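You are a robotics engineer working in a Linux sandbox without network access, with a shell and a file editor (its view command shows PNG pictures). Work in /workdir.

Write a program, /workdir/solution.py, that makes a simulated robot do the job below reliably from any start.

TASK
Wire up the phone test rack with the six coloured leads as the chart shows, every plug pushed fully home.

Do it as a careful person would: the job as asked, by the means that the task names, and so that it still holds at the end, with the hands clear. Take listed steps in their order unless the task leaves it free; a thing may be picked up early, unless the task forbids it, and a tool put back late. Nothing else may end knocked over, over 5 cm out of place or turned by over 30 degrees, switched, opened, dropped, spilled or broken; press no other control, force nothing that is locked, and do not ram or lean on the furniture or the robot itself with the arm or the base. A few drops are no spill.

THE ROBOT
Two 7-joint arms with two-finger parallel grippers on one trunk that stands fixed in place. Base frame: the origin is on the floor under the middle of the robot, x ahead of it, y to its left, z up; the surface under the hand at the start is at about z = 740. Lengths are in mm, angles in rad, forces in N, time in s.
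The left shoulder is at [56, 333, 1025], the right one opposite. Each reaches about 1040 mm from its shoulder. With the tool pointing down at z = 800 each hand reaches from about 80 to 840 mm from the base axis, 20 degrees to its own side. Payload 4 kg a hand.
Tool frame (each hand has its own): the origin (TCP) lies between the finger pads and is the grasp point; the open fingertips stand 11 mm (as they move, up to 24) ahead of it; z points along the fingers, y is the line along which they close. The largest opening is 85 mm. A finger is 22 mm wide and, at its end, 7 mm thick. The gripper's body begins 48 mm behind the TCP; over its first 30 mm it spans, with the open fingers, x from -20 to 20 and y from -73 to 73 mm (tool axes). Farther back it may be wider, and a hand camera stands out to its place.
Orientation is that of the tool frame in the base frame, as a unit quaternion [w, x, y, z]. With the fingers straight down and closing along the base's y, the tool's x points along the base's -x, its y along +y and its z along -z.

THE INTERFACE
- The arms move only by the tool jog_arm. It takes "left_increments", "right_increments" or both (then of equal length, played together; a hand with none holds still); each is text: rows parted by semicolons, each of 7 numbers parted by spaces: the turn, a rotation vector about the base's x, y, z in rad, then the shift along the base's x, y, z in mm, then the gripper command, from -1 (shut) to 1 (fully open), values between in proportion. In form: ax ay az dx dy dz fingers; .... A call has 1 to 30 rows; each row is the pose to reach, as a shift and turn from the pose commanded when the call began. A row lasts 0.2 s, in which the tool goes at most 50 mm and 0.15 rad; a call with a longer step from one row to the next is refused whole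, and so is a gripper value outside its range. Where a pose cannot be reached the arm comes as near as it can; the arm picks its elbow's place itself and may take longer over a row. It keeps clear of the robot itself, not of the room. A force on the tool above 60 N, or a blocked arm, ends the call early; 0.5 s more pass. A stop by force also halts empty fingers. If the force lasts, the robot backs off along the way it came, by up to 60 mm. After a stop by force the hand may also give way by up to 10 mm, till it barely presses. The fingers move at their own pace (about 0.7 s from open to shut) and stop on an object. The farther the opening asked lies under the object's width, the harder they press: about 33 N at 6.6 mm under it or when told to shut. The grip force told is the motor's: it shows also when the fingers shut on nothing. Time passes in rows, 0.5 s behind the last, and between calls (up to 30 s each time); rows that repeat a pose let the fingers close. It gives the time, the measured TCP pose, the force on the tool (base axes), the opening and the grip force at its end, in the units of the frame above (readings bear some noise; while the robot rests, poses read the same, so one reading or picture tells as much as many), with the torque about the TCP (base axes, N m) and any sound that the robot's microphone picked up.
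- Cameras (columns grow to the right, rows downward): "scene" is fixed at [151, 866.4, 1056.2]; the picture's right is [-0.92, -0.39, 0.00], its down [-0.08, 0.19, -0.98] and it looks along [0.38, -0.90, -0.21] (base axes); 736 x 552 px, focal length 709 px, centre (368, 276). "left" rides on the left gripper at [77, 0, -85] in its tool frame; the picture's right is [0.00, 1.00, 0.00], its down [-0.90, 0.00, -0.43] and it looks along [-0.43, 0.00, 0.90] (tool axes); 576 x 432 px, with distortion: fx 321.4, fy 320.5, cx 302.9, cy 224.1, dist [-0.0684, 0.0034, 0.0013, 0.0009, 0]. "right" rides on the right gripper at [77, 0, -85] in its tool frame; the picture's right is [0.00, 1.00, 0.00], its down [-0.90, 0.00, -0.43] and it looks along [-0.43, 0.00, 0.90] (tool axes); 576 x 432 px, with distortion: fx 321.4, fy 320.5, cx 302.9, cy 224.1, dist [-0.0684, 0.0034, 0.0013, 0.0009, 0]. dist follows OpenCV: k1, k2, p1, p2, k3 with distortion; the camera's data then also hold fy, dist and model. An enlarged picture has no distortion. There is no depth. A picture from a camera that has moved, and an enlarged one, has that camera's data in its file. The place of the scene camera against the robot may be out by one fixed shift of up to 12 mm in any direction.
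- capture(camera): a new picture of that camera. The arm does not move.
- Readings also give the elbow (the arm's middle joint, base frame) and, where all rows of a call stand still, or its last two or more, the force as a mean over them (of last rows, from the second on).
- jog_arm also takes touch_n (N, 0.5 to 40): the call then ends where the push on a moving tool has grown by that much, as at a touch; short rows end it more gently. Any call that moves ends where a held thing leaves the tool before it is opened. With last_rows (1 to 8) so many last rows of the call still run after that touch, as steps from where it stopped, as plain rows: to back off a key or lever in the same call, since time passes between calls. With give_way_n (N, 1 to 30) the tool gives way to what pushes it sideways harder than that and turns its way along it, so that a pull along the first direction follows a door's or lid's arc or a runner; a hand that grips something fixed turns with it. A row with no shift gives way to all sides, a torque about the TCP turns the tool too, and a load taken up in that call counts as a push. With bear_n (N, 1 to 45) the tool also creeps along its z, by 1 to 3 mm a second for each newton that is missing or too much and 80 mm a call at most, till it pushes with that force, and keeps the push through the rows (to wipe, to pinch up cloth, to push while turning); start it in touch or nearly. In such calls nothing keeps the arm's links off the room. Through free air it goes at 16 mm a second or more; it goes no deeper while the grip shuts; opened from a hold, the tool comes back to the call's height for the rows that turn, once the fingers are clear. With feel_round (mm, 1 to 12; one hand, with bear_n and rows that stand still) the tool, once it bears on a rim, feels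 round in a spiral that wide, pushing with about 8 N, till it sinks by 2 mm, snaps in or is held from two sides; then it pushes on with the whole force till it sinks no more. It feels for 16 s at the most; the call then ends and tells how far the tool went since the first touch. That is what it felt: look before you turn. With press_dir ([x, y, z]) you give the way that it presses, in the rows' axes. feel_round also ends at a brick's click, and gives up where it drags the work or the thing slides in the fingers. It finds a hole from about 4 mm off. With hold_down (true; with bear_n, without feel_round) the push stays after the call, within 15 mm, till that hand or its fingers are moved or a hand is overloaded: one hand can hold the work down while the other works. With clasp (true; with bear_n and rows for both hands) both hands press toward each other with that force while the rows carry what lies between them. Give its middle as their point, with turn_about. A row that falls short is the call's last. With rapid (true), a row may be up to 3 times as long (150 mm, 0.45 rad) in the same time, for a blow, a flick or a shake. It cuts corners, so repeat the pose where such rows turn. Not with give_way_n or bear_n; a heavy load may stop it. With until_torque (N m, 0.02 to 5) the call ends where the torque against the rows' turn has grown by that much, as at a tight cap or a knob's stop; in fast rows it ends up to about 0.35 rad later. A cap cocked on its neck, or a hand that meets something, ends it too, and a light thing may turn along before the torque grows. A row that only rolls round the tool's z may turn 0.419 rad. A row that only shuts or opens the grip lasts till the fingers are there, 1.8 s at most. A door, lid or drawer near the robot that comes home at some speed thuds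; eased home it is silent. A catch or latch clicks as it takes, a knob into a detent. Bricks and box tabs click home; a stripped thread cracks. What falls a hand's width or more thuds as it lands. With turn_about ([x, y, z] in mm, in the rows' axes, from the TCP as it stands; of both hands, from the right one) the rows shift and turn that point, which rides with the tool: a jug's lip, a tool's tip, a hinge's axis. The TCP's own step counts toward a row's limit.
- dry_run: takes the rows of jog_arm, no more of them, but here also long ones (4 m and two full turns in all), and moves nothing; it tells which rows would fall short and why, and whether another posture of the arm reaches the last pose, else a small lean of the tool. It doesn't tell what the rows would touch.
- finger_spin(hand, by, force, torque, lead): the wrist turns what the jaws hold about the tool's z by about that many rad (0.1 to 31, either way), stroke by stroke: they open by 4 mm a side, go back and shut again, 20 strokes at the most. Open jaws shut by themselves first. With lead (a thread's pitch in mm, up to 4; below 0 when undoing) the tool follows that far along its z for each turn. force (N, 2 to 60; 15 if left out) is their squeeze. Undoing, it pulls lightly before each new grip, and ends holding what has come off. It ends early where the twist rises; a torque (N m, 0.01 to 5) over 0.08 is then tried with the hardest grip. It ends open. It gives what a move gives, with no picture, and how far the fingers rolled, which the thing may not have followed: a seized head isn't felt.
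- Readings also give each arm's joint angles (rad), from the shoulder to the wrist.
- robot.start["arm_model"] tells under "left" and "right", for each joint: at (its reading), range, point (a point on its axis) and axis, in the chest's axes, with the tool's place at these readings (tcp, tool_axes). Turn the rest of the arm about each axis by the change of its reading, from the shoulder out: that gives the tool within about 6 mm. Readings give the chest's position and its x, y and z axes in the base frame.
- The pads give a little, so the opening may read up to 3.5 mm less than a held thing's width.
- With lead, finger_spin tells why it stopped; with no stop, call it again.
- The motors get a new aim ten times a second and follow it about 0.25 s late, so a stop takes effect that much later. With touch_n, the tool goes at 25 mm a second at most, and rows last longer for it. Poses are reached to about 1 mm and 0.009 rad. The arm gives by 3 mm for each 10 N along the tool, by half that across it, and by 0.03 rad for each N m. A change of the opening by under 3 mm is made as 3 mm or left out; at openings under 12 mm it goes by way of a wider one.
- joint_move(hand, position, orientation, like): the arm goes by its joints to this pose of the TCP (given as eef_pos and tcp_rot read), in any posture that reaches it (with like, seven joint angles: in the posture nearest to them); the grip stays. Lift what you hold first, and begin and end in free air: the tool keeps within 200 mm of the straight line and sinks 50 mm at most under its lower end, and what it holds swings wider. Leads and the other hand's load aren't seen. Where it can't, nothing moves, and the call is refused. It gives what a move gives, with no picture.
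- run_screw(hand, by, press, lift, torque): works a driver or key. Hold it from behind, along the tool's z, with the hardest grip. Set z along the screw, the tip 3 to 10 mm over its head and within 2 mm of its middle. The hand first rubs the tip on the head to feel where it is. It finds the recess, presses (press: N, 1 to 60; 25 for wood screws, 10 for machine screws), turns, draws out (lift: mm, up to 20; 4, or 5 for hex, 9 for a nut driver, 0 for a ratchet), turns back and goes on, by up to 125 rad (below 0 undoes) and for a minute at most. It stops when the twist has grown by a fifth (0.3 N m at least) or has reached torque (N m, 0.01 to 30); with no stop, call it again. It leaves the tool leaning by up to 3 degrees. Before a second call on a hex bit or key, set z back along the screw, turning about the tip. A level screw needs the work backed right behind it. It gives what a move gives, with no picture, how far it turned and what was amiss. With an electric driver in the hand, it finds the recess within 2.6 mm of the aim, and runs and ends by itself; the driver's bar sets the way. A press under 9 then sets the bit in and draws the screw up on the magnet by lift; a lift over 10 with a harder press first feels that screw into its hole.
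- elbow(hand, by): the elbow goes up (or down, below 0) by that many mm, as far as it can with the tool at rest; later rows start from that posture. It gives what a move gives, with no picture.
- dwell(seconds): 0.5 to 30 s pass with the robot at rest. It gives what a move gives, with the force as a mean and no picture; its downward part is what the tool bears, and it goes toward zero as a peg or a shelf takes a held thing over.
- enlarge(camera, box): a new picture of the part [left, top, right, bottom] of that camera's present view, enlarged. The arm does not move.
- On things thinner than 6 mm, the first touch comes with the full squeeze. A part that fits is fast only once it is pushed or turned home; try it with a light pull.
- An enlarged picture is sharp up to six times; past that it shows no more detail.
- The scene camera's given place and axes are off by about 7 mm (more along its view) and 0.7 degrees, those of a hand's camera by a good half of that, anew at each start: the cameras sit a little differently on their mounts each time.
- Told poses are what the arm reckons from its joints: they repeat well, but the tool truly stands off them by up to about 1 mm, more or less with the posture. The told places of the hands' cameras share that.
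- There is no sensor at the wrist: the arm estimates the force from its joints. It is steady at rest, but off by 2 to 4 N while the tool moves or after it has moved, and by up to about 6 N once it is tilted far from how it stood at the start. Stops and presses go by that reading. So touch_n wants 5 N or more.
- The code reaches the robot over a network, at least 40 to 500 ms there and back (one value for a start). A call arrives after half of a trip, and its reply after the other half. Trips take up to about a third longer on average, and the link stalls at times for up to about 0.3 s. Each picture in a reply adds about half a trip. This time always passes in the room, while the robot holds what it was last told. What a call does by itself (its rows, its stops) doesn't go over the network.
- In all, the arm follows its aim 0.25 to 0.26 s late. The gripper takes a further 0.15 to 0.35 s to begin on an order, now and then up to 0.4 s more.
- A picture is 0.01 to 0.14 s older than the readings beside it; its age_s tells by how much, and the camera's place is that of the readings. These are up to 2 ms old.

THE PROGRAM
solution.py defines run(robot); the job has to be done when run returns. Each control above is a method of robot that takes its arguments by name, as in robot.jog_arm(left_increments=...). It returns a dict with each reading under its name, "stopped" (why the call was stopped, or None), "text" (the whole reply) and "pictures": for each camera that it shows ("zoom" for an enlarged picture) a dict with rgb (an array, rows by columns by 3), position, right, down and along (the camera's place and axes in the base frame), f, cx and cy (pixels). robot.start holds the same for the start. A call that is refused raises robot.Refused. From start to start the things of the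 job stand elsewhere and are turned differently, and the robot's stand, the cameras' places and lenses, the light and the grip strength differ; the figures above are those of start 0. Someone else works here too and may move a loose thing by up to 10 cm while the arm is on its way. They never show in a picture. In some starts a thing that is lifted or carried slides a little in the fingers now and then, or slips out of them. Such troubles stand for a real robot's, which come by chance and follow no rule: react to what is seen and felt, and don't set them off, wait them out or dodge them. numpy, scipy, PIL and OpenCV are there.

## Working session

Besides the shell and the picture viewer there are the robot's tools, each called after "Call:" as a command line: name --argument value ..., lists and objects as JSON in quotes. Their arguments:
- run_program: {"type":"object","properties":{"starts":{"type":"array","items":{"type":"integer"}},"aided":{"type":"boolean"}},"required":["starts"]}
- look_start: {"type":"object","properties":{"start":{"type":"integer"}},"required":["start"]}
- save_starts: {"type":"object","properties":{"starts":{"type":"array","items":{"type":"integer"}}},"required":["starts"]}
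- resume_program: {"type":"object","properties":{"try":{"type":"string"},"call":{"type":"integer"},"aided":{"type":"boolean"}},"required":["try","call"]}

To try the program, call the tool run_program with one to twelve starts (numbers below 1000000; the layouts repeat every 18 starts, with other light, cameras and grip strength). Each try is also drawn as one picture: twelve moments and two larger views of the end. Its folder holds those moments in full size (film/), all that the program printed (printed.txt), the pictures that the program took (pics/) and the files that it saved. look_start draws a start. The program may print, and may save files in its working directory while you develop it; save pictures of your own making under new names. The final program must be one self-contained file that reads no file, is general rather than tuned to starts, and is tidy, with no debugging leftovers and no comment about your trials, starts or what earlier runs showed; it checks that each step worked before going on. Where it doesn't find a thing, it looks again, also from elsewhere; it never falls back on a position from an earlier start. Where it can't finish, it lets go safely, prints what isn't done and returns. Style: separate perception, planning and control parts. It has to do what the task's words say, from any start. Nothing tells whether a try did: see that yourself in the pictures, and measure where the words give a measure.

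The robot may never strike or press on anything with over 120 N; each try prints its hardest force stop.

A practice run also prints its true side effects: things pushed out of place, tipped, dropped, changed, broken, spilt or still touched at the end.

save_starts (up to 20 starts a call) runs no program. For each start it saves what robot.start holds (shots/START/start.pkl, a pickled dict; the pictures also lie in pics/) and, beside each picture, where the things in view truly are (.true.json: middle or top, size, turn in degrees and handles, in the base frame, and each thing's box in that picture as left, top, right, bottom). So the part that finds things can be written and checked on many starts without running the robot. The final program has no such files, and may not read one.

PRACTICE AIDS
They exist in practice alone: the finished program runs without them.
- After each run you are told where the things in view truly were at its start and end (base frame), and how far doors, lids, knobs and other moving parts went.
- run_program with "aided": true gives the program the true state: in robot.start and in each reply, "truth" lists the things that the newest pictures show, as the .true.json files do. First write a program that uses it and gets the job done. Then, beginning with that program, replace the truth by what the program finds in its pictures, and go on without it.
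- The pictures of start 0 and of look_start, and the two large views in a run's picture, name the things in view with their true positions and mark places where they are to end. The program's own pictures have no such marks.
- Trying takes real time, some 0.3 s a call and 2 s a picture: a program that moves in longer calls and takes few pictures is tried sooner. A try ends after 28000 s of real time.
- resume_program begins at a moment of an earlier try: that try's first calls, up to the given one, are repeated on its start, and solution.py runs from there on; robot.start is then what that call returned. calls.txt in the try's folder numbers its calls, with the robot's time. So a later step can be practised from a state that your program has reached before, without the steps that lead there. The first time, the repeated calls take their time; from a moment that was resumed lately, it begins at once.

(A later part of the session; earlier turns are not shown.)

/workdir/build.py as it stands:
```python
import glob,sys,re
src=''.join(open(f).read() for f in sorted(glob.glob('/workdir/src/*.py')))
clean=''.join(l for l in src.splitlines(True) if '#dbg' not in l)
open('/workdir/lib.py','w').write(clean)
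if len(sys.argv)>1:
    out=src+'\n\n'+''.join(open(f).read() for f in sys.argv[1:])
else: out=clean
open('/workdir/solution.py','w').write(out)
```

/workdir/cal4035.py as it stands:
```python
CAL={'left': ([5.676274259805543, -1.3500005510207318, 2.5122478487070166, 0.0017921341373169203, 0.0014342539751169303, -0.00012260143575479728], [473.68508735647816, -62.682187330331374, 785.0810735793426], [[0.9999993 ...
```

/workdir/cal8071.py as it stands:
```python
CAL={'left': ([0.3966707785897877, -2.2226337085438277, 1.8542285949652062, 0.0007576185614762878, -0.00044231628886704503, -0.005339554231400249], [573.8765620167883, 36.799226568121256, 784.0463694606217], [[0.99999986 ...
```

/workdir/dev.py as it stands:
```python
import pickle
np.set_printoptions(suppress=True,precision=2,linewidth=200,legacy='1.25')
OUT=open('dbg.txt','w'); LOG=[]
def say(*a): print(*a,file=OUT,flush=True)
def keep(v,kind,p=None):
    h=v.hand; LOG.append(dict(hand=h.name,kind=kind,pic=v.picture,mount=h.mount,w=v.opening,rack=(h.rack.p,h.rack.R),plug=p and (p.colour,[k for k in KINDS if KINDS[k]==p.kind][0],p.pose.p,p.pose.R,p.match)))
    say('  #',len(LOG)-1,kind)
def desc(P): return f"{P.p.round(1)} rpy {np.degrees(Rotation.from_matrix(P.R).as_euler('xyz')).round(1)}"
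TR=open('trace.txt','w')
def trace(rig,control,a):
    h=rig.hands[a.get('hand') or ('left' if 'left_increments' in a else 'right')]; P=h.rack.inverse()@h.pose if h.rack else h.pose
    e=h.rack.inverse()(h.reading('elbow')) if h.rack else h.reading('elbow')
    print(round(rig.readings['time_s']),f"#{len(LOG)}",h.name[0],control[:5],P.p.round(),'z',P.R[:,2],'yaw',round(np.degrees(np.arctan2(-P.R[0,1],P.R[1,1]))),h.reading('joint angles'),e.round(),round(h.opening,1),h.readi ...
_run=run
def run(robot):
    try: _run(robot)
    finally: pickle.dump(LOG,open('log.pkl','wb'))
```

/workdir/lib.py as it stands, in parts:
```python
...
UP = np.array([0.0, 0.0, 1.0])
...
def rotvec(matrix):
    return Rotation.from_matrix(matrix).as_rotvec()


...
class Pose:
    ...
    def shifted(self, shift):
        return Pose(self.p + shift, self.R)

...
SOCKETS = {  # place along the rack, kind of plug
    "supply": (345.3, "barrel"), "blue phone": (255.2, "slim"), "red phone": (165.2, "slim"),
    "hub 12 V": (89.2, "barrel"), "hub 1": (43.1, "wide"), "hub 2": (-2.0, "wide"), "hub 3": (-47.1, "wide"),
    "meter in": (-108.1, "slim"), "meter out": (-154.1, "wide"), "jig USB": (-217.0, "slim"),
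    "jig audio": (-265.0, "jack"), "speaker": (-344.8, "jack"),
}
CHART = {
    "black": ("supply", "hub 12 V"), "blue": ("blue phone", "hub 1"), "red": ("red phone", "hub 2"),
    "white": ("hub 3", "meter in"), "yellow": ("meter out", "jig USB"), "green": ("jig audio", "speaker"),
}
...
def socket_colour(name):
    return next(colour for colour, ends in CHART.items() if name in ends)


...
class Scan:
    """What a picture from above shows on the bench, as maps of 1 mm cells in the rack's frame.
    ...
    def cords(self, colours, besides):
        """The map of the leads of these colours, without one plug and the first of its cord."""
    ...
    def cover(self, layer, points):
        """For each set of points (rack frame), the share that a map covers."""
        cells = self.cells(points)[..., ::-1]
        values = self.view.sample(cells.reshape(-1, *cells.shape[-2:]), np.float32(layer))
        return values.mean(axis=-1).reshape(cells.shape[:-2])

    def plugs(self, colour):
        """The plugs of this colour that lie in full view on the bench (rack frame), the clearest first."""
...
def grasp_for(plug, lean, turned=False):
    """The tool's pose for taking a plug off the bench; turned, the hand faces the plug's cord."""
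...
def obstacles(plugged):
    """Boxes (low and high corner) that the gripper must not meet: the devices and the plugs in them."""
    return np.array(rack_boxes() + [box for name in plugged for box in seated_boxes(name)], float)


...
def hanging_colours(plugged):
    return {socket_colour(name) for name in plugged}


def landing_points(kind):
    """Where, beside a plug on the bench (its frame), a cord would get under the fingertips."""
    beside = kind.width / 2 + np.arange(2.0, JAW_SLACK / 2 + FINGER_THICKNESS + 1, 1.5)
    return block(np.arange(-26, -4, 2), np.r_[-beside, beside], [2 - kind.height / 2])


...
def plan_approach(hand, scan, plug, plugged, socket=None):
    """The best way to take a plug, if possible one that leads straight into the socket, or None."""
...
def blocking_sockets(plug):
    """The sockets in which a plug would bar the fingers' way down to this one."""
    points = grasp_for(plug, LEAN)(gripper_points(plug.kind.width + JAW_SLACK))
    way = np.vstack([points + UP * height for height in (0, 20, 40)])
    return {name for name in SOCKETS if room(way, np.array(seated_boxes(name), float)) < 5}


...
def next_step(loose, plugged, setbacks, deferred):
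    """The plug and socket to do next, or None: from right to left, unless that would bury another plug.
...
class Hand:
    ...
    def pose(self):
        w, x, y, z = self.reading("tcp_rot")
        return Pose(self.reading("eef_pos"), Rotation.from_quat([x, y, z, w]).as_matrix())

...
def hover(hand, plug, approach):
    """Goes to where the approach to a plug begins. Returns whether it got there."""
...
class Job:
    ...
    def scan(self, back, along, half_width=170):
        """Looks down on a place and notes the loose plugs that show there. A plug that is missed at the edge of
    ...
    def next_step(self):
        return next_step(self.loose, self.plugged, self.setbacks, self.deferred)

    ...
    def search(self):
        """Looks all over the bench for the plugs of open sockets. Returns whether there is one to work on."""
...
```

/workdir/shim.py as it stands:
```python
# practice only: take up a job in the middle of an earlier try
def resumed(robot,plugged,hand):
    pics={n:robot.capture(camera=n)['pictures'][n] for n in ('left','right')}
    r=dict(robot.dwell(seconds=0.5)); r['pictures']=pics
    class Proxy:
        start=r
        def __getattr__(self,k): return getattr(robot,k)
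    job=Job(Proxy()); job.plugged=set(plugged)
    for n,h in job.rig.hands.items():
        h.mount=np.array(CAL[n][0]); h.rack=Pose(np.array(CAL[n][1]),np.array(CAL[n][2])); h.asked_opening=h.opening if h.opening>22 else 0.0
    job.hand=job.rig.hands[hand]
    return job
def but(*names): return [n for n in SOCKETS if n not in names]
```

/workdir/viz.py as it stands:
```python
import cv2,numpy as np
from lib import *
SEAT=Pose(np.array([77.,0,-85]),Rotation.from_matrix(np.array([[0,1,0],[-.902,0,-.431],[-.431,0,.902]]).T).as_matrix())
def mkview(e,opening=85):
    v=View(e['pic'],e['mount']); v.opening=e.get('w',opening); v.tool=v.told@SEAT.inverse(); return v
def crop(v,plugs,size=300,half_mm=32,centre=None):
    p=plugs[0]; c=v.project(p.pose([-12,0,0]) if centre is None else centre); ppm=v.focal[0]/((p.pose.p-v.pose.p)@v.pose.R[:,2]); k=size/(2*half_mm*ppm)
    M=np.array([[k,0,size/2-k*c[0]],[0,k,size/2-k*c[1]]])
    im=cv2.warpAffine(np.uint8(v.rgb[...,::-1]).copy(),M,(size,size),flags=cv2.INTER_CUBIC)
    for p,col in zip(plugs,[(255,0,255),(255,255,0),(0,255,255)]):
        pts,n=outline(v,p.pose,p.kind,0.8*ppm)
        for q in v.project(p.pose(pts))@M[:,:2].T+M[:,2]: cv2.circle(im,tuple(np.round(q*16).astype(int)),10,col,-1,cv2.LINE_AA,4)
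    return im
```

Call:
resume_program --try "026_start5044" --call 355

```text
start 5044: the program ran to its end; ended at 544 s after 4 calls; force stops 0; side effects: none; picture: runs/034_start5044/film.png
truly, at the start (base frame, mm): black lead middle [418.0, 217.0, 742.0]; black barrel plug middle [522.0, 249.0, 745.0], turned -86.0 degrees; black barrel plug middle [526.0, 197.0, 745.0], turned -86.0 degrees; blue lead middle [372.0, 154.0, 742.0]; blue slim plug middle [480.0, 161.0, 744.0], turned -101.0 degrees; blue wide plug middle [471.0, 109.0, 744.0], turned -101.0 degrees; red lead middle [401.0, -73.0, 742.0]; red slim plug middle [488.0, -15.0, 744.0], turned -65.0 degrees; red wide plug middle [510.0, -55.0, 744.0], turned -69.0 degrees; white lead middle [438.0, -168.0, 742.0]; white wide plug middle [538.0, -129.0, 744.0], turned -80.0 degrees; white slim plug middle [547.0, -179.0, 744.0], turned -84.0 degrees; yellow lead middle [439.0, -289.0, 742.0]; yellow wide plug middle [541.0, -251.0, 744.0], turned -83.0 degrees; yellow slim plug middle [546.0, -303.0, 744.0], turned -83.0 degrees; green lead middle [375.0, -429.0, 742.0]
truly, at the end (base frame, mm): black lead middle [485.0, 142.0, 768.0]; black barrel plug middle [562.0, 282.0, 785.0], turned -89.0 degrees; black barrel plug middle [562.0, 26.0, 785.0], turned -90.0 degrees; blue lead middle [479.0, 95.0, 754.0]; blue slim plug middle [565.0, 209.0, 744.0], turned -62.0 degrees; red lead middle [469.0, 7.0, 764.0]; red slim plug middle [561.0, 102.0, 785.0], turned -90.0 degrees; white lead middle [459.0, -139.0, 764.0]; white wide plug middle [562.0, -110.0, 785.0], turned -90.0 degrees; white slim plug middle [561.0, -171.0, 785.0], turned -90.0 degrees; yellow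 lead middle [459.0, -247.0, 764.0]; yellow wide plug middle [562.0, -217.0, 785.0], turned -90.0 degrees; yellow slim plug middle [561.0, -280.0, 785.0], turned -90.0 degrees; green lead middle [459.0, -370.0, 764.0]; green audio plug middle [565.0, -328.0, 785.0], turned -90.0 degrees; green audio plug middle [565.0, -408.0, 785.0], turned -90.0 degrees
{'heard': None, 'stopped': None, 'left_eef_pos': [572.5, 283.9, 954.7], 'left_ft_force': [-0.6, -0.8, -1.1], 'left_grip_width': 27.9}
```

Call:
resume_program --try "026_start5044" --call 345

```text
start 5044: the program ran to its end; ended at 529 s after 4 calls; force stops 0; side effects: rack blue lead b is still touched; picture: runs/035_start5044/film.png
truly, at the start (base frame, mm): black lead middle [418.0, 217.0, 742.0]; black barrel plug middle [522.0, 249.0, 745.0], turned -86.0 degrees; black barrel plug middle [526.0, 197.0, 745.0], turned -86.0 degrees; blue lead middle [372.0, 154.0, 742.0]; blue slim plug middle [480.0, 161.0, 744.0], turned -101.0 degrees; blue wide plug middle [471.0, 109.0, 744.0], turned -101.0 degrees; red lead middle [401.0, -73.0, 742.0]; red slim plug middle [488.0, -15.0, 744.0], turned -65.0 degrees; red wide plug middle [510.0, -55.0, 744.0], turned -69.0 degrees; white lead middle [438.0, -168.0, 742.0]; white wide plug middle [538.0, -129.0, 744.0], turned -80.0 degrees; white slim plug middle [547.0, -179.0, 744.0], turned -84.0 degrees; yellow lead middle [439.0, -289.0, 742.0]; yellow wide plug middle [541.0, -251.0, 744.0], turned -83.0 degrees; yellow slim plug middle [546.0, -303.0, 744.0], turned -83.0 degrees; green lead middle [375.0, -429.0, 742.0]
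truly, at the end (base frame, mm): black lead middle [485.0, 142.0, 769.0]; black barrel plug middle [562.0, 282.0, 785.0], turned -89.0 degrees; black barrel plug middle [562.0, 26.0, 785.0], turned -90.0 degrees; blue lead middle [479.0, 95.0, 755.0]; blue slim plug middle [565.0, 209.0, 744.0], turned -62.0 degrees; blue wide plug middle [562.0, -20.0, 785.0], turned -90.0 degrees; red lead middle [469.0, 7.0, 764.0]; red slim plug middle [561.0, 102.0, 785.0], turned -90.0 degrees; red wide plug middle [562.0, -65.0, 785.0], turned -90.0 degrees; white lead middle [459.0, -139.0, 764.0]; white wide plug middle [562.0, -110.0, 785.0], turned -90.0 degrees; white slim plug middle [561.0, -171.0, 785.0], turned -90.0 degrees; yellow lead middle [459.0, -247.0, 764.0]; yellow wide plug middle [562.0, -217.0, 785.0], turned -90.0 degrees; yellow slim plug middle [561.0, -280.0, 785.0], turned -90.0 degrees; green lead middle [459.0, -370.0, 764.0]
{'heard': 'snap', 'stopped': None, 'left_eef_pos': [553.2, -19.8, 807.1], 'left_ft_force': [-18.9, 2.8, 3.9], 'left_grip_width': 16.0}
```

Call:
resume_program --try "026_start5044" --call 357

```text
start 5044: the program ran to its end; ended at 548 s after 4 calls; force stops 0; side effects: none; picture: runs/036_start5044/film.png
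truly, at the start (base frame, mm): black lead middle [418.0, 217.0, 742.0]; black barrel plug middle [522.0, 249.0, 745.0], turned -86.0 degrees; black barrel plug middle [526.0, 197.0, 745.0], turned -86.0 degrees; blue lead middle [372.0, 154.0, 742.0]; blue slim plug middle [480.0, 161.0, 744.0], turned -101.0 degrees; blue wide plug middle [471.0, 109.0, 744.0], turned -101.0 degrees; red lead middle [401.0, -73.0, 742.0]; red slim plug middle [488.0, -15.0, 744.0], turned -65.0 degrees; red wide plug middle [510.0, -55.0, 744.0], turned -69.0 degrees; white lead middle [438.0, -168.0, 742.0]; white wide plug middle [538.0, -129.0, 744.0], turned -80.0 degrees; white slim plug middle [547.0, -179.0, 744.0], turned -84.0 degrees; yellow lead middle [439.0, -289.0, 742.0]; yellow wide plug middle [541.0, -251.0, 744.0], turned -83.0 degrees; yellow slim plug middle [546.0, -303.0, 744.0], turned -83.0 degrees; green lead middle [375.0, -429.0, 742.0]
truly, at the end (base frame, mm): black lead middle [485.0, 142.0, 768.0]; black barrel plug middle [562.0, 282.0, 785.0], turned -89.0 degrees; black barrel plug middle [562.0, 26.0, 785.0], turned -90.0 degrees; blue lead middle [479.0, 95.0, 754.0]; blue slim plug middle [565.0, 209.0, 744.0], turned -62.0 degrees; blue wide plug middle [562.0, -20.0, 785.0], turned -90.0 degrees; red lead middle [469.0, 7.0, 764.0]; red slim plug middle [561.0, 102.0, 785.0], turned -90.0 degrees; red wide plug middle [562.0, -65.0, 785.0], turned -90.0 degrees; white lead middle [459.0, -139.0, 764.0]; white wide plug middle [562.0, -110.0, 785.0], turned -90.0 degrees; white slim plug middle [561.0, -171.0, 785.0], turned -90.0 degrees; yellow lead middle [459.0, -247.0, 764.0]; yellow wide plug middle [562.0, -217.0, 785.0], turned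 -90.0 degrees; yellow slim plug middle [561.0, -280.0, 785.0], turned -90.0 degrees; green lead middle [459.0, -370.0, 764.0]
{'heard': None, 'stopped': None, 'left_eef_pos': [572.5, 283.7, 954.9], 'left_ft_force': [-0.3, 0.0, 0.4], 'left_grip_width': 27.9}
```

```bash
cd /workdir && cat > off.py <<'EOF'
# offline: scans of the saved pictures of a try
import json,types
from viz import *
def load(run,i,hand,cal,w=85):
    d=f'runs/{run}/pics/{i:03d}_zoom'; pic=json.load(open(d+'.json')); pic['rgb']=cv2.imread(d+'.png')[...,::-1]
    ns={}; exec(open(cal).read(),ns); c=ns['CAL'][hand]
    rack=Pose(np.array(c[1]),np.array(c[2]))
    return mkview(dict(pic=pic,mount=np.array(c[0]),w=w)),rack,types.SimpleNamespace(rack=rack,name=hand)
def but(*names): return [n for n in SOCKETS if n not in names]
np.set_printoptions(suppress=True,precision=1)
EOF
python - <<'EOF'
from off import *
import glob
print([f.split('/')[-1][:3] for f in sorted(glob.glob('runs/026_start8071/pics/*zoom*.png'))][25:58])
for i,pl in ((264,but('hub 3','hub 2','hub 1','hub 12 V','supply')),(291,but('hub 2','hub 1','hub 12 V','supply')),(318,but('hub 1','hub 12 V','supply')),(344,but('hub 1','supply')),(384,but('hub 1')),(386,but('hub 1'))):
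    v,rack,h=load('026_start8071',i,'left','cal8071.py'); s=Scan(v,rack,obstacles(pl)); lying=set(CHART)-hanging_colours(pl)
    print(i,s.eye.round())
    for c in {socket_colour(n) for n in SOCKETS if n not in pl}:
        for p in s.plugs(c): print('  ',c,p.kind.width,p.middle,round(np.degrees(p.pose.yaw)),round(p.match,2),s.cover(s.cords(lying-{c},besides=p),p.pose(landing_points(p.kind))),blocking_sockets(p))
EOF
```

```text
['148', '160', '175', '177', '181', '192', '206', '209', '220', '235', '238', '249', '264', '267', '278', '291', '294', '305', '318', '322', '332', '344', '347', '358', '369', '371', '373', '377', '379', '381', '384', '386', '388']
264 [-62.   7. 234.]
   red 16.0 [-107.3   13.3  -40.5] -44 0.88 0.0 set()
   white 16.0 [-44.8   5.2 -40.6] 15 0.86 0.0 {'hub 2'}
   blue 16.0 [-90.2 119.  -40.4] -36 0.67 0.0 set()
291 [-109.   14.  234.]
   red 16.0 [-106.9   13.   -40.5] -43 1.0 0.0 set()
   blue 12.5 [-89.9 117.8 -40.9] -39 0.67 0.0 set()
318 [-92. 294. 234.]
   black 11.0 [-108.7  341.9  -39.6] 22 1.0 0.0 set()
   black 11.0 [-89.3 293.7 -39.6] 22 1.0 0.0 set()
344 [-111.  341.  233.]
   black 11.0 [-121.3  331.2  -39.6] 54 1.0 0.0 set()
384 [-82.   0. 233.]
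   blue 16.0 [-42.5  93.8 -40.5] -41 0.78 0.0 {'hub 12 V'}
386 [-62.  94. 234.]
```

```bash
cd /workdir && grep -n enl runs/026_start4035/calls.txt | sed -n '51,56p' | tr '\n' ' '; cat > ex3.py <<'EOF'
def _run(robot):
    job=resumed(robot,but('blue phone'),'left'); hand=job.hand
    job.scan(-103,204); plug,socket=job.next_step(); scan=job.scan(-103,204); plug,socket=job.next_step()
    a=plan_approach(hand,scan,plug,job.plugged,socket); say(desc(plug.pose),a)
    for lean in (0.3,0.22,0.15,0.08,0.0,-0.15):
        g=hand.rack@grasp_for(plug,lean).shifted(a.offset); rows=[np.r_[rotvec(g.R@hand.pose.R.T),g.p+UP*h-hand.pose.p,0] for h in (107,62,0)]
        r=robot.dry_run(left_increments=';'.join(' '.join(f'{v:.3f}' for v in row) for row in rows)); say(lean,g([0,0,-310]),{k:v for k,v in r.items() if not k.startswith(('left_','right_','chest'))})
    say(hover(hand,plug,a), hand.rig.readings['text'])
EOF
python build.py dev.py cal4035.py shim.py ex3.py
```

```text
315:315 479.8 s enlarge 325:325 496.1 s enlarge 336:336 510.8 s enlarge 340:340 517.2 s enlarge 344:344 523.9 s enlarge 348:348 530.6 s enlarge 
```

Call:
resume_program --try "026_start4035" --call 336

```text
start 4035: the program ran to its end; ended at 519 s after 14 calls; force stops 0; side effects: none; picture: runs/037_start4035/film.png
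truly, at the start (base frame, mm): black lead middle [319.0, 201.0, 742.0]; black barrel plug middle [426.0, 222.0, 745.0], turned -93.0 degrees; black barrel plug middle [424.0, 170.0, 745.0], turned -93.0 degrees; blue lead middle [260.0, 85.0, 743.0]; blue slim plug middle [358.0, 134.0, 744.0], turned -71.0 degrees; blue wide plug middle [365.0, 86.0, 745.0], turned -76.0 degrees; red lead middle [314.0, 34.0, 742.0]; red slim plug middle [422.0, 42.0, 744.0], turned -95.0 degrees; red wide plug middle [413.0, -8.0, 744.0], turned -100.0 degrees; white lead middle [334.0, -135.0, 742.0]; white wide plug middle [438.0, -105.0, 744.0], turned -88.0 degrees; white slim plug middle [439.0, -157.0, 744.0], turned -88.0 degrees; yellow lead middle [255.0, -215.0, 742.0]; yellow wide plug middle [356.0, -175.0, 744.0], turned -82.0 degrees; yellow slim plug middle [362.0, -227.0, 744.0], turned -82.0 degrees; green lead middle [258.0, -353.0, 742.0]
truly, at the end (base frame, mm): black lead middle [382.0, 154.0, 767.0]; black barrel plug middle [462.0, 282.0, 785.0], turned -89.0 degrees; black barrel plug middle [462.0, 26.0, 785.0], turned -90.0 degrees; blue lead middle [330.0, 9.0, 753.0]; blue slim plug middle [362.0, 132.0, 744.0], turned -40.0 degrees; blue wide plug middle [462.0, -20.0, 785.0], turned -90.0 degrees; red lead middle [366.0, 18.0, 763.0]; red slim plug middle [461.0, 102.0, 785.0], turned -90.0 degrees; red wide plug middle [462.0, -65.0, 785.0], turned -90.0 degrees; white lead middle [359.0, -139.0, 765.0]; white wide plug middle [462.0, -110.0, 785.0], turned -90.0 degrees; white slim plug middle [461.0, -171.0, 785.0], turned -90.0 degrees; yellow lead middle [359.0, -250.0, 764.0]; yellow wide plug middle [462.0, -217.0, 785.0], turned -90.0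 degrees; yellow slim plug middle [461.0, -280.0, 785.0], turned -90.0 degrees; green lead middle [359.0, -367.0, 764.0]
```

```bash
cd /workdir && cat runs/037_start4035/dbg.txt | cut -c1-900; tail -4 runs/037_start4035/trace.txt
```

```text
  # 0 survey
  # 1 survey
[-103.2  204.3  -40.9] rpy [ 0.2  0.  49.5] Approach(lean=0.3, turned=False, offset=array([16.,  8.,  0.]), direct=True)
0.3 [ 313.36   64.21 1063.22] {'stopped': None, 'text': 'left hand would fall short: row 1, 2, 3 (row 1: joint 6, 7 at its end (1 is at the shoulder); short by 14.0 mm and 0.209 rad; another posture of the arm reaches the last pose)', 'left hand would fall short': 'row 1, 2, 3 (row 1: joint 6, 7 at its end (1 is at the shoulder); short by 14.0 mm and 0.209 rad; another posture of the arm reaches the last pose)', 'pictures': {}}
0.22 [ 330.12   83.85 1069.24] {'stopped': None, 'text': 'left hand would fall short: row 1, 2, 3 (row 1: joint 6, 7 at its end (1 is at the shoulder); short by 13.0 mm and 0.192 rad; another posture of the arm reaches the last pose)', 'left hand would fall short': 'row 1, 2, 3 (row 1: joint 6, 7 at its end (1 is at the shoulder); short by 13.0 mm and 0.192 rad; another posture of the arm reaches the last pose)', 'pictures': {}}
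0.15 [ 345.04  101.33 1072.79] {'stopped': None, 'text': 'left hand would fall short: row 1, 2, 3 (row 1: joint 6, 7 at its end (1 is at the shoulder); short by 10.0 mm and 0.157 rad; another posture of the arm reaches the last pose)', 'left hand would fall short': 'row 1, 2, 3 (row 1: joint 6, 7 at its end (1 is at the shoulder); short by 10.0 mm and 0.157 rad; another posture of the arm reaches the last pose)', 'pictures': {}}
0.08 [ 360.11  118.99 1074.7 ] {'stopped': None, 'text': 'left hand would fall short: row 1, 2, 3 (row 1: joint 6, 7 at its end (1 is at the shoulder); short by 9.0 mm and 0.14 rad; another posture of the arm reaches the last pose)', 'left hand would fall short': 'row 1, 2, 3 (row 1: joint 6, 7 at its end (1 is at the shoulder); short by 9.0 mm and 0.14 rad; another posture of the arm reaches the last pose)', 'pictures': {}}
0.0 [ 377.44  139.29 1074.89] {'stopped': None, 'text': 'left hand would fall short: row 1, 2, 3 (row 1: joint 6, 7 at its end (1 is at the shoulder); short by 7.0 mm and 0.105 rad; another posture of the arm reaches the last pose)', 'left hand would fall short': 'row 1, 2, 3 (row 1: joint 6, 7 at its end (1 is at the shoulder); short by 7.0 mm and 0.105 rad; another posture of the arm reaches the last pose)', 'pictures': {}}
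-0.15 [ 409.84  177.26 1072.79] {'stopped': None, 'text': 'left hand would fall short: row 1, 2, 3 (row 1: joint 6, 7 at its end (1 is at the shoulder); short by 3.0 mm and 0.052 rad; another posture of the arm reaches the last pose)', 'left hand would fall short': 'row 1, 2, 3 (row 1: joint 6, 7 at its end (1 is at the shoulder); short by 3.0 mm and 0.052 rad; another posture of the arm reaches the last pose)', 'pictures': {}}
False time_s: 518.6
left_eef_pos: [383.3, 136.8, 883.1]
left_tcp_rot: [0.082, -0.333, 0.938, 0.052]
left_ft_force: [-0.1, 0.7, -0.3]
left_moment: [-0.14, 0.08, -0.03]
left_grip_width: 45.2
left_finger_force: 0.1
left_joint angles: [1.365, 1.627, 2.297, 2.023, -1.227, 2.049, -3.06]
left_elbow: [161.1, -78.0, 996.1]
left hand out of reach, approached as far as the arm can: row 10 (row 10: joint 6, 7 at its end (1 is at the shoulder); short by 8.0 mm and 0.105 rad)
right_eef_pos: [473.1, -382.6, 955.3]
right_tcp_rot: [-0.002, -0.003, 1.0, 0.0]
right_ft_force: [0.1, -0.2, -0.5]
right_moment: [0.06, 0.1, -0.16]
right_grip_width: 24.3
right_finger_force: 0.1
right_joint angles: [-0.82, 0.574, -1.07, 1.716, -2.601, -1.185, -0.389]
right_elbow: [205.9, -499.9, 1381.0]
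left joints allow a turn about the tool's z of: [6.283, 0.0]
chest position: [0.0, 0.0, 1024.8]
chest axes: [[1.0, 0.0, 0.0], [0.0, 1.0, 0.0], [0.0, 0.0, 1.0]]
513 #0 l jog_a [-48. 205. 135.] z [-0.25 -0.   -0.97] yaw 0 [ 1.14  0.98  1.49  1.63 -0.87  1.7  -2.7 ] [-256.   78.  470.] 85.1 [ 1. -0.  0.] 
515 #1 l jog_a [-49. 204. 135.] z [-0.24  0.   -0.97] yaw 0 [ 1.15  0.98  1.5   1.64 -0.88  1.7  -2.71] [-260.   76.  470.] 85.1 [1. 2. 0.] 
519 #2 l jog_a [-90. 200.  98.] z [ 0.12  0.15 -0.98] yaw 39 [ 1.36  1.63  2.3   2.02 -1.23  2.05 -3.06] [-313.  -15.  211.] 45.2 [-0.  1. -0.] 
```

```bash
cd /workdir && cat > post.py <<'EOF'
import glob,re,sys,numpy as np
np.set_printoptions(suppress=True,precision=2,linewidth=200)
def rows(f):
    for l in open(f):
        b=re.findall(r'\[(.*?)\]',l); w=l.split()
        yield int(w[0]),w[2],w[3],np.array(b[0].split(),float),int(re.search(r'yaw (\S+)',l)[1]),np.array(b[2].split(),float),np.array(b[3].split(),float),l
if __name__=='__main__':
  for a in sys.argv[1:]:
    for f in sorted(glob.glob(f'runs/{a}*/trace.txt')):
        R=[r for r in rows(f) if r[0]>45]; s=f.split('/')[1]
        for h in 'lr':
            J=np.array([r[5] for r in R if r[1]==h]); E=np.array([r[6] for r in R if r[1]==h])
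            s+=f" | {h} j3 {J[:,2].min():.1f} {J[:,2].max():.1f} j6 {np.abs(J[:,5]).max():.1f} j7 {J[:,6].min():.1f} {J[:,6].max():.1f} ez {E[:,2].min():.0f}"
        print(s,sum('reach' in r[7] for r in R))
EOF
python post.py 022 025 027; python - <<'EOF'
import pickle
s=pickle.load(open('/workdir/shots/0/start.pkl','rb'))
for h in ('left','right'):
    m=s['arm_model'][h]; print(h,type(m), [j['range'] for j in m['joints']] if 'joints' in m else m)
EOF
```

```text
022_start126 | l j3 -0.8 -0.2 j6 1.7 j7 -2.0 -0.1 ez 466 | r j3 -0.8 1.9 j6 2.0 j7 -3.1 -0.6 ez 232 0
022_start128 | l j3 -0.9 1.6 j6 1.9 j7 -3.1 -0.4 ez 420 | r j3 -1.1 0.6 j6 1.5 j7 -2.4 -0.3 ez 520 0
022_start129 | l j3 -1.0 0.5 j6 1.5 j7 -2.5 -0.5 ez 520 | r j3 -1.1 0.6 j6 1.6 j7 -2.0 -0.2 ez 484 0
022_start132 | l j3 -0.8 0.0 j6 1.7 j7 -2.0 -0.3 ez 470 | r j3 -1.0 -0.0 j6 1.7 j7 -2.0 -0.2 ez 468 0
022_start133 | l j3 -0.9 0.2 j6 1.7 j7 -2.1 -0.2 ez 478 | r j3 -1.2 0.0 j6 1.7 j7 -1.9 0.7 ez 465 0
022_start134 | l j3 -1.0 0.3 j6 1.6 j7 -2.2 -0.2 ez 480 | r j3 -0.8 0.1 j6 1.7 j7 -1.7 0.1 ez 460 0
022_start135 | l j3 -0.8 -0.0 j6 1.6 j7 -2.5 -0.3 ez 472 | r j3 -1.1 -0.1 j6 1.7 j7 -1.7 0.3 ez 466 0
022_start136 | l j3 -0.9 -0.2 j6 1.7 j7 -2.4 -0.4 ez 454 | r j3 -0.8 1.9 j6 2.0 j7 -3.1 -0.1 ez 239 0
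022_start137 | l j3 -1.2 -0.0 j6 1.6 j7 -2.3 0.6 ez 465 | r j3 -0.9 0.3 j6 1.7 j7 -2.2 0.4 ez 470 0
022_start138 | l j3 -0.9 -0.1 j6 1.7 j7 -2.2 0.1 ez 465 | r j3 -0.9 0.3 j6 1.7 j7 -1.9 -0.2 ez 462 0
022_start140 | l j3 -0.8 -0.2 j6 1.7 j7 -1.6 0.1 ez 448 | r j3 -1.2 0.1 j6 1.6 j7 -1.4 0.8 ez 471 0
022_start141 | l j3 -0.8 -0.1 j6 1.7 j7 -2.0 -0.3 ez 459 | r j3 -1.0 0.3 j6 1.7 j7 -1.8 0.7 ez 461 0
025_start159 | l j3 -0.8 -0.1 j6 1.7 j7 -2.2 -0.3 ez 460 | r j3 -1.2 0.3 j6 1.7 j7 -1.8 0.7 ez 459 0
025_start164 | l j3 -0.9 1.9 j6 2.0 j7 -3.1 -0.4 ez 299 | r j3 -0.9 2.0 j6 2.0 j7 -3.1 -0.4 ez 199 0
025_start166 | l j3 -0.9 0.4 j6 1.7 j7 -1.9 0.3 ez 465 | r j3 -1.0 -0.1 j6 1.7 j7 -1.4 0.6 ez 464 0
025_start168 | l j3 -0.9 -0.0 j6 1.7 j7 -2.0 -0.3 ez 463 | r j3 -1.0 -0.0 j6 1.7 j7 -2.0 -0.2 ez 471 0
025_start169 | l j3 -1.3 0.4 j6 1.7 j7 -2.2 0.6 ez 463 | r j3 -1.2 0.2 j6 1.7 j7 -1.6 1.0 ez 466 0
025_start171 | l j3 -1.1 0.2 j6 1.6 j7 -2.3 0.8 ez 480 | r j3 -1.0 0.7 j6 1.7 j7 -2.0 -0.1 ez 454 0
027_start4035 | l j3 -1.0 0.6 j6 1.5 j7 -2.5 -0.5 ez 519 | r j3 -1.0 0.6 j6 1.6 j7 -2.0 -0.2 ez 487 0
027_start5044 | l j3 -0.8 -0.2 j6 1.7 j7 -2.0 -0.4 ez 462 | r j3 -1.1 -0.2 j6 1.7 j7 -1.4 0.8 ez 458 0
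027_start8071 | l j3 -0.9 0.2 j6 1.7 j7 -2.1 -0.2 ez 462 | r j3 -1.0 0.2 j6 1.7 j7 -1.6 0.7 ez 468 0
left <class 'dict'> {'at': [-0.9697, 0.61418, -1.67691, 1.52542, 0.61401, 1.66784, 2.47802], 'range': [[-3.05433, 3.05433], [-2.19911, 2.19911], [-3.05433, 3.05433], [0.03491, 2.53073], [-3.05433, 3.05433], [-2.04204, 2.04204], [-3.05433, 3.05433]], 'point': [[60.0, 330.0, -128.4], [55.6, 333.0, 0.0], [118.9, 436.6, 171.9], [184.0, 532.7, 347.5], [344.1, 401.4, 371.6], [427.2, 336.5, 382.0], [427.3, 336.3, 214.5]], 'axis': [[0.0, 0.0, -1.0], [-0.8247, 0.5656, 0.0], [0.326, 0.4753, 0.8172], [0.547, 0.6102, -0.5731], [0.7851, -0.6115, 0.0981], [0.6145, 0.7889, 0.0003], [0.0011, -0.0005, -1.0]], 'slides': [False, False, False, False, False, False, False], 'tcp': [427.4, 336.2, 72.5], 'tool_axes': [[-1.0, -0.0019, -0.0011], [-0.0019, 1.0, -0.0005], [0.0011, -0.0005, -1.0]]}
right <class 'dict'> {'at': [0.21747, 0.41382, -0.49166, 1.43536, 0.196, 1.34111, 2.42339], 'range': [[-3.05433, 3.05433], [-2.19911, 2.19911], [-3.05433, 3.05433], [0.03491, 2.53073], [-3.05433, 3.05433], [-2.04204, 2.04204], [-3.05433, 3.05433]], 'point': [[60.0, -330.0, -128.4], [61.2, -335.2, 0.0], [145.1, -323.2, 192.6], [223.8, -300.1, 386.5], [372.7, -161.6, 340.2], [450.3, -93.6, 316.1], [450.1, -93.4, 148.7]], 'axis': [[0.0, 0.0, 1.0], [-0.2157, 0.9765, 0.0], [-0.3926, -0.0867, -0.9156], [-0.6122, 0.7676, 0.1898], [-0.7331, -0.6409, 0.2276], [-0.6582, 0.7529, 0.0002], [0.0001, -0.0001, 1.0]], 'slides': [False, False, False, False, False, False, False], 'tcp': [450.1, -93.4, 6.6], 'tool_axes': [[-1.0, -0.0003, 0.0001], [-0.0003, 1.0, 0.0001], [-0.0001, 0.0001, -1.0]]}
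```

```bash
cd /workdir && python - <<'EOF'
from post import *
for run,h in (('022_start126','r'),('022_start128','l'),('022_start136','r')):
    print(run); last=None
    for r in rows(f'runs/{run}/trace.txt'):
        if r[1]!=h: continue
        if last is None or abs(r[5][2]-last[2])>0.3 or r[2]=='elbow':
            print('  ',r[0],r[2],r[3],'yaw',r[4],r[5],r[6]); last=r[5]
EOF
grep -h "^[0-9]* #[0-9]* l joint" runs/022_start128/trace.txt; grep -h "^[0-9]* #[0-9]* r joint" runs/022_start128/trace.txt
```

```text
022_start126
   27 joint [ -64. -362.  230.] yaw 0 [-0.3   0.04 -0.5   2.2   0.59  0.27  2.42] [-503. -422.  660.]
   105 jog_a [-112. -299.   -6.] yaw 8 [ 0.29  0.59 -0.04  2.24 -1.77 -0.07 -1.53] [-288. -354.  588.]
   108 jog_a [-111. -298.  -18.] yaw 8 [ 0.57  0.64  0.34  2.26 -1.72  0.15 -1.62] [-298. -284.  576.]
   112 jog_a [-112. -299.   63.] yaw 8 [ 0.92  0.49  0.81  2.21 -0.92  0.41 -2.4 ] [-385. -260.  609.]
   144 jog_a [-113. -247.   43.] yaw 39 [ 0.7   0.51  0.51  2.16 -1.    0.42 -1.84] [-351. -287.  605.]
   152 jog_a [-112. -247.  -18.] yaw 39 [ 0.48  0.65  0.21  2.19 -1.42  0.23 -1.41] [-286. -303.  575.]
   156 jog_a [-111. -247.   63.] yaw 39 [ 0.75  0.47  0.57  2.14 -0.91  0.48 -1.93] [-367. -287.  612.]
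   159 jog_a [ -57. -264.   62.] yaw 0 [ 1.02  0.66  0.93  1.99 -0.87  0.58 -2.7 ] [-370. -198.  570.]
   188 jog_a [ -88. -176.   89.] yaw 1 [ 1.43  0.87  1.37  1.93 -1.05  0.92 -2.77] [-457.  -95.  506.]
   231 jog_a [ -85. -126.   89.] yaw 21 [ 1.46  1.18  1.69  1.87 -1.38  1.36 -2.31] [-457.  -28.  393.]
022_start128
   10 joint [ 33. 296. 230.] yaw -1 [-0.17  0.03 -0.37  2.2   0.57  0.26  2.44] [-406.  361.  660.]
   53 jog_a [-62.  70. 135.] yaw 0 [ 0.14  0.72 -0.75  1.48 -2.84 -1.3  -0.92] [-143.  311.  561.]
   331 jog_a [-57.  38.  -7.] yaw -9 [ 0.59  0.7  -0.35  2.02 -2.   -0.46 -1.72] [-186.  198.  564.]
   359 jog_a [ -7. 190. 135.] yaw 0 [-0.15  0.73 -0.79  1.48 -2.77 -1.35 -0.68] [-141.  391.  558.]
   366 jog_a [-42. 241.  44.] yaw 1 [ 0.1   0.44 -0.33  2.29 -2.08 -0.3  -1.41] [-235.  331.  622.]
   376 jog_a [-42. 242.  63.] yaw 1 [ 1.02  0.46  0.89  2.31 -0.92  0.36 -2.56] [-306.  184.  615.]
   380 jog_a [-57. 256.  23.] yaw 0 [ 0.56  0.46  0.31  2.4  -1.4   0.05 -2.05] [-250.  247.  616.]
   386 jog_a [-25. 255.  24.] yaw 0 [ 0.77  0.55  0.66  2.29 -1.2   0.28 -2.24] [-249.  192.  597.]
   396 jog_a [-39. 346. 135.] yaw 0 [ 0.65  0.65  1.05  1.73 -0.48  1.34 -2.6 ] [-203.  192.  572.]
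   404 jog_a [-98. 342.  -6.] yaw 19 [ 0.53  0.56  0.6   2.49 -1.75  0.23 -1.77] [-214.  233.  594.]
   410 jog_a [-97. 342.  64.] yaw 19 [ 0.88  0.39  1.04  2.43 -0.81  0.4  -2.64] [-304.  223.  629.]
   414 jog_a [-56. 346.  22.] yaw 0 [ 0.43  0.49  0.58  2.36 -1.12  0.31 -2.  ] [-226.  265.  610.]
   431 jog_a [ -7. 190. 135.] yaw 0 [ 0.85  0.74  0.97  1.52 -0.58  1.46 -2.94] [-218.  131.  547.]
   455 jog_a [-48.  87.  90.] yaw 5 [ 1.64  0.91  1.49  2.03 -1.05  0.95 -2.94] [-426.    7.  493.]
   492 jog_a [-67. 288.  43.] yaw -13 [ 0.93  0.56  1.11  2.45 -1.44  0.58 -1.57] [-270.  165.  593.]
   568 jog_a [  0. 346. 171.] yaw 0 [ 0.87  0.85  1.63  1.77 -0.85  1.49 -2.25] [-198.  107.  514.]
022_start136
   28 joint [ -72. -215.  230.] yaw -1 [-0.4   0.04 -0.6   2.19  0.59  0.27  2.43] [-512. -269.  660.]
   81 jog_a [ -85. -101.   20.] yaw 0 [ 0.29  0.59 -0.21  2.06 -2.3  -0.32 -1.21] [-294. -200.  589.]
   92 jog_a [ -45. -290.   65.] yaw 0 [-0.43  0.54 -0.51  2.02 -2.49 -0.41 -0.55] [-324. -360.  603.]
   118 jog_a [ -77. -300.  -18.] yaw 9 [-0.27  0.66 -0.19  2.18 -2.31 -0.04 -0.54] [-269. -341.  574.]
   122 jog_a [ -77. -299.   63.] yaw 8 [-0.59  0.52 -0.61  2.11 -2.49 -0.37 -0.35] [-346. -388.  606.]
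   206 jog_a [-179. -169.   90.] yaw -20 [ 0.25  0.27 -0.28  2.29 -2.43 -0.48 -1.48] [-405. -245.  646.]
   213 jog_a [-179. -168.   -8.] yaw -20 [ 0.91  0.61  0.59  2.41 -1.69  0.11 -2.26] [-359.  -77.  582.]
   221 jog_a [-180. -168.   63.] yaw -20 [ 1.38  0.6   1.28  2.37 -0.98  0.5  -2.86] [-458.  -29.  583.]
   226 jog_a [ -57. -217.   22.] yaw 0 [ 0.72  0.69  0.84  2.13 -1.27  0.49 -2.08] [-305.  -95.  562.]
   263 jog_a [-145. -123.   -7.] yaw 58 [ 0.54  0.62  0.46  2.27 -1.41  0.48 -0.97] [-298. -146.  580.]
   273 jog_a [ -57. -154.   62.] yaw 0 [ 0.96  0.65  0.98  2.05 -1.    0.58 -2.48] [-359.  -58.  570.]
   301 jog_a [ -9.   9. 134.] yaw 1 [ 0.85  1.25  1.61  0.89 -1.32  2.05 -3.06] [-242.   28.  368.]
   400 jog_a [-28.  74. 122.] yaw 0 [ 1.1   1.39  1.94  1.14 -1.54  2.   -3.06] [-314.   96.  312.]
   726 jog_a [ 31. -78. 136.] yaw 0 [ 0.67  1.17  1.38  0.83 -1.11  1.96 -2.98] [-201.  -35.  398.]
10 #0 l joint [ 33. 296. 230.] z [ 0.64 -0.01 -0.77] yaw -1 [-0.17  0.03 -0.37  2.2   0.57  0.26  2.44] [-406.  361.  660.] 85.2 [-1.  0. -1.] 
20 #0 l joint [ 33. 296. 230.] z [ 0.64 -0.01 -0.77] yaw -1 [-0.2   0.03 -0.4   2.2  -2.58 -0.26 -0.69] [-406.  361.  660.] 85.2 [-3. -2. -2.] 
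26 #0 r joint [  23. -264.  230.] z [ 0.65 -0.01 -0.76] yaw -1 [-0.35  0.04 -0.56  2.2   0.62  0.26  2.38] [-418. -317.  660.] 85.2 [-0. -0.  0.] 
36 #0 r joint [  23. -265.  230.] z [ 0.65 -0.01 -0.76] yaw -1 [-0.25  0.04 -0.45  2.21 -2.54 -0.26 -0.73] [-418. -316.  660.] 85.2 [0. 0. 0.] 
```

```bash
cd /workdir && cat > fk.py <<'EOF'
import pickle,numpy as np
from scipy.spatial.transform import Rotation as Ro
S=pickle.load(open('/workdir/shots/0/start.pkl','rb'))
def fk(h,q):
    m=S['arm_model'][h]; R=np.eye(3); t=np.zeros(3); pts=[]
    for a,p,ax,v in zip(m['at'],m['point'],m['axis'],q):
        p=np.array(p); pts.append(R@p+t); r=Ro.from_rotvec(np.array(ax)*(v-a)).as_matrix()
        t=R@(p-r@p)+t; R=R@r
    o=np.array([0,0,1024.7])
    return R@np.array(m['tcp'])+t+o, R@np.array(m['tool_axes']).T, np.array(pts)+o
EOF
python - <<'EOF'
from post import *
from fk import *
n=0
for f in sorted(glob.glob('runs/02[2-7]*/trace.txt')):
    prev={}
    for r in rows(f):
        if r[0]<45 or r[3][2]<120: continue
        h={'l':'left','r':'right'}[r[1]]; fl=r[5][5]>0
        if fl and not prev.get(h):
            goal=np.array([-0.2,0.03,-0.4,2.2,-2.58,-0.26,-0.69]); P=np.array([fk(h,r[5]+s*(goal-r[5]))[0] for s in np.linspace(0,1,21)])
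            print(f[5:17],r[1],r[0],r[3],r[5],'start',P[0].round(),'mid',P[10].round(),'min',P.min(0).round(),'max',P.max(0).round())
        prev[h]=fl
print(fk('left',goal)[0],fk('right',goal)[0])
EOF
python - <<'EOF'
import json,glob
t=json.load(open(glob.glob('/workdir/shots/0/pics/*scene*.true.json')[0])); 
for e in (t if isinstance(t,list) else t.get('things',t)):
    if 'plug' not in str(e) and 'lead' not in str(e): print(str(e)[:250])
EOF
```

```text
022_start126 r 138 [ -56. -246.  136.] [ 0.76  0.83  0.91  1.31 -0.61  1.55 -3.  ] start [ 516. -160.  918.] mid [ 689. -106. 1074.] min [ 511. -280.  916.] max [ 693.  -65. 1099.]
022_start128 l 396 [-39. 346. 135.] [ 0.65  0.65  1.05  1.73 -0.48  1.34 -2.6 ] start [435. 333. 920.] mid [ 641.  217. 1019.] min [435. 208. 907.] max [ 647.  333. 1056.]
022_start136 r 250 [-101. -122.  135.] [ 0.86  0.78  1.05  1.51 -0.63  1.5  -2.86] start [ 474. -185.  920.] mid [ 664. -127. 1043.] min [ 474. -280.  913.] max [ 670.  -93. 1074.]
024_start144 r 122 [ -50. -299.  135.] [ 0.68  0.82  0.92  1.34 -0.58  1.54 -2.9 ] start [ 521. -213.  919.] mid [ 693. -137. 1068.] min [ 511. -280.  914.] max [ 696. -108. 1094.]
025_start164 r 168 [ -28. -168.  135.] [ 0.89  0.69  0.97  1.61 -0.55  1.42 -2.94] start [ 442. -181.  921.] mid [ 636. -111. 1041.] min [ 442. -280.  914.] max [ 647.  -79. 1071.]
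025_start164 l 311 [ -0. 345. 170.] [ 0.76  0.52  1.13  1.77 -0.5   1.18 -2.62] start [475. 330. 955.] mid [ 641.  230. 1045.] min [475. 222. 950.] max [ 643.  330. 1066.]
[ 510.89  280.04 1017.18] [ 510.93 -280.24 1017.13]
```

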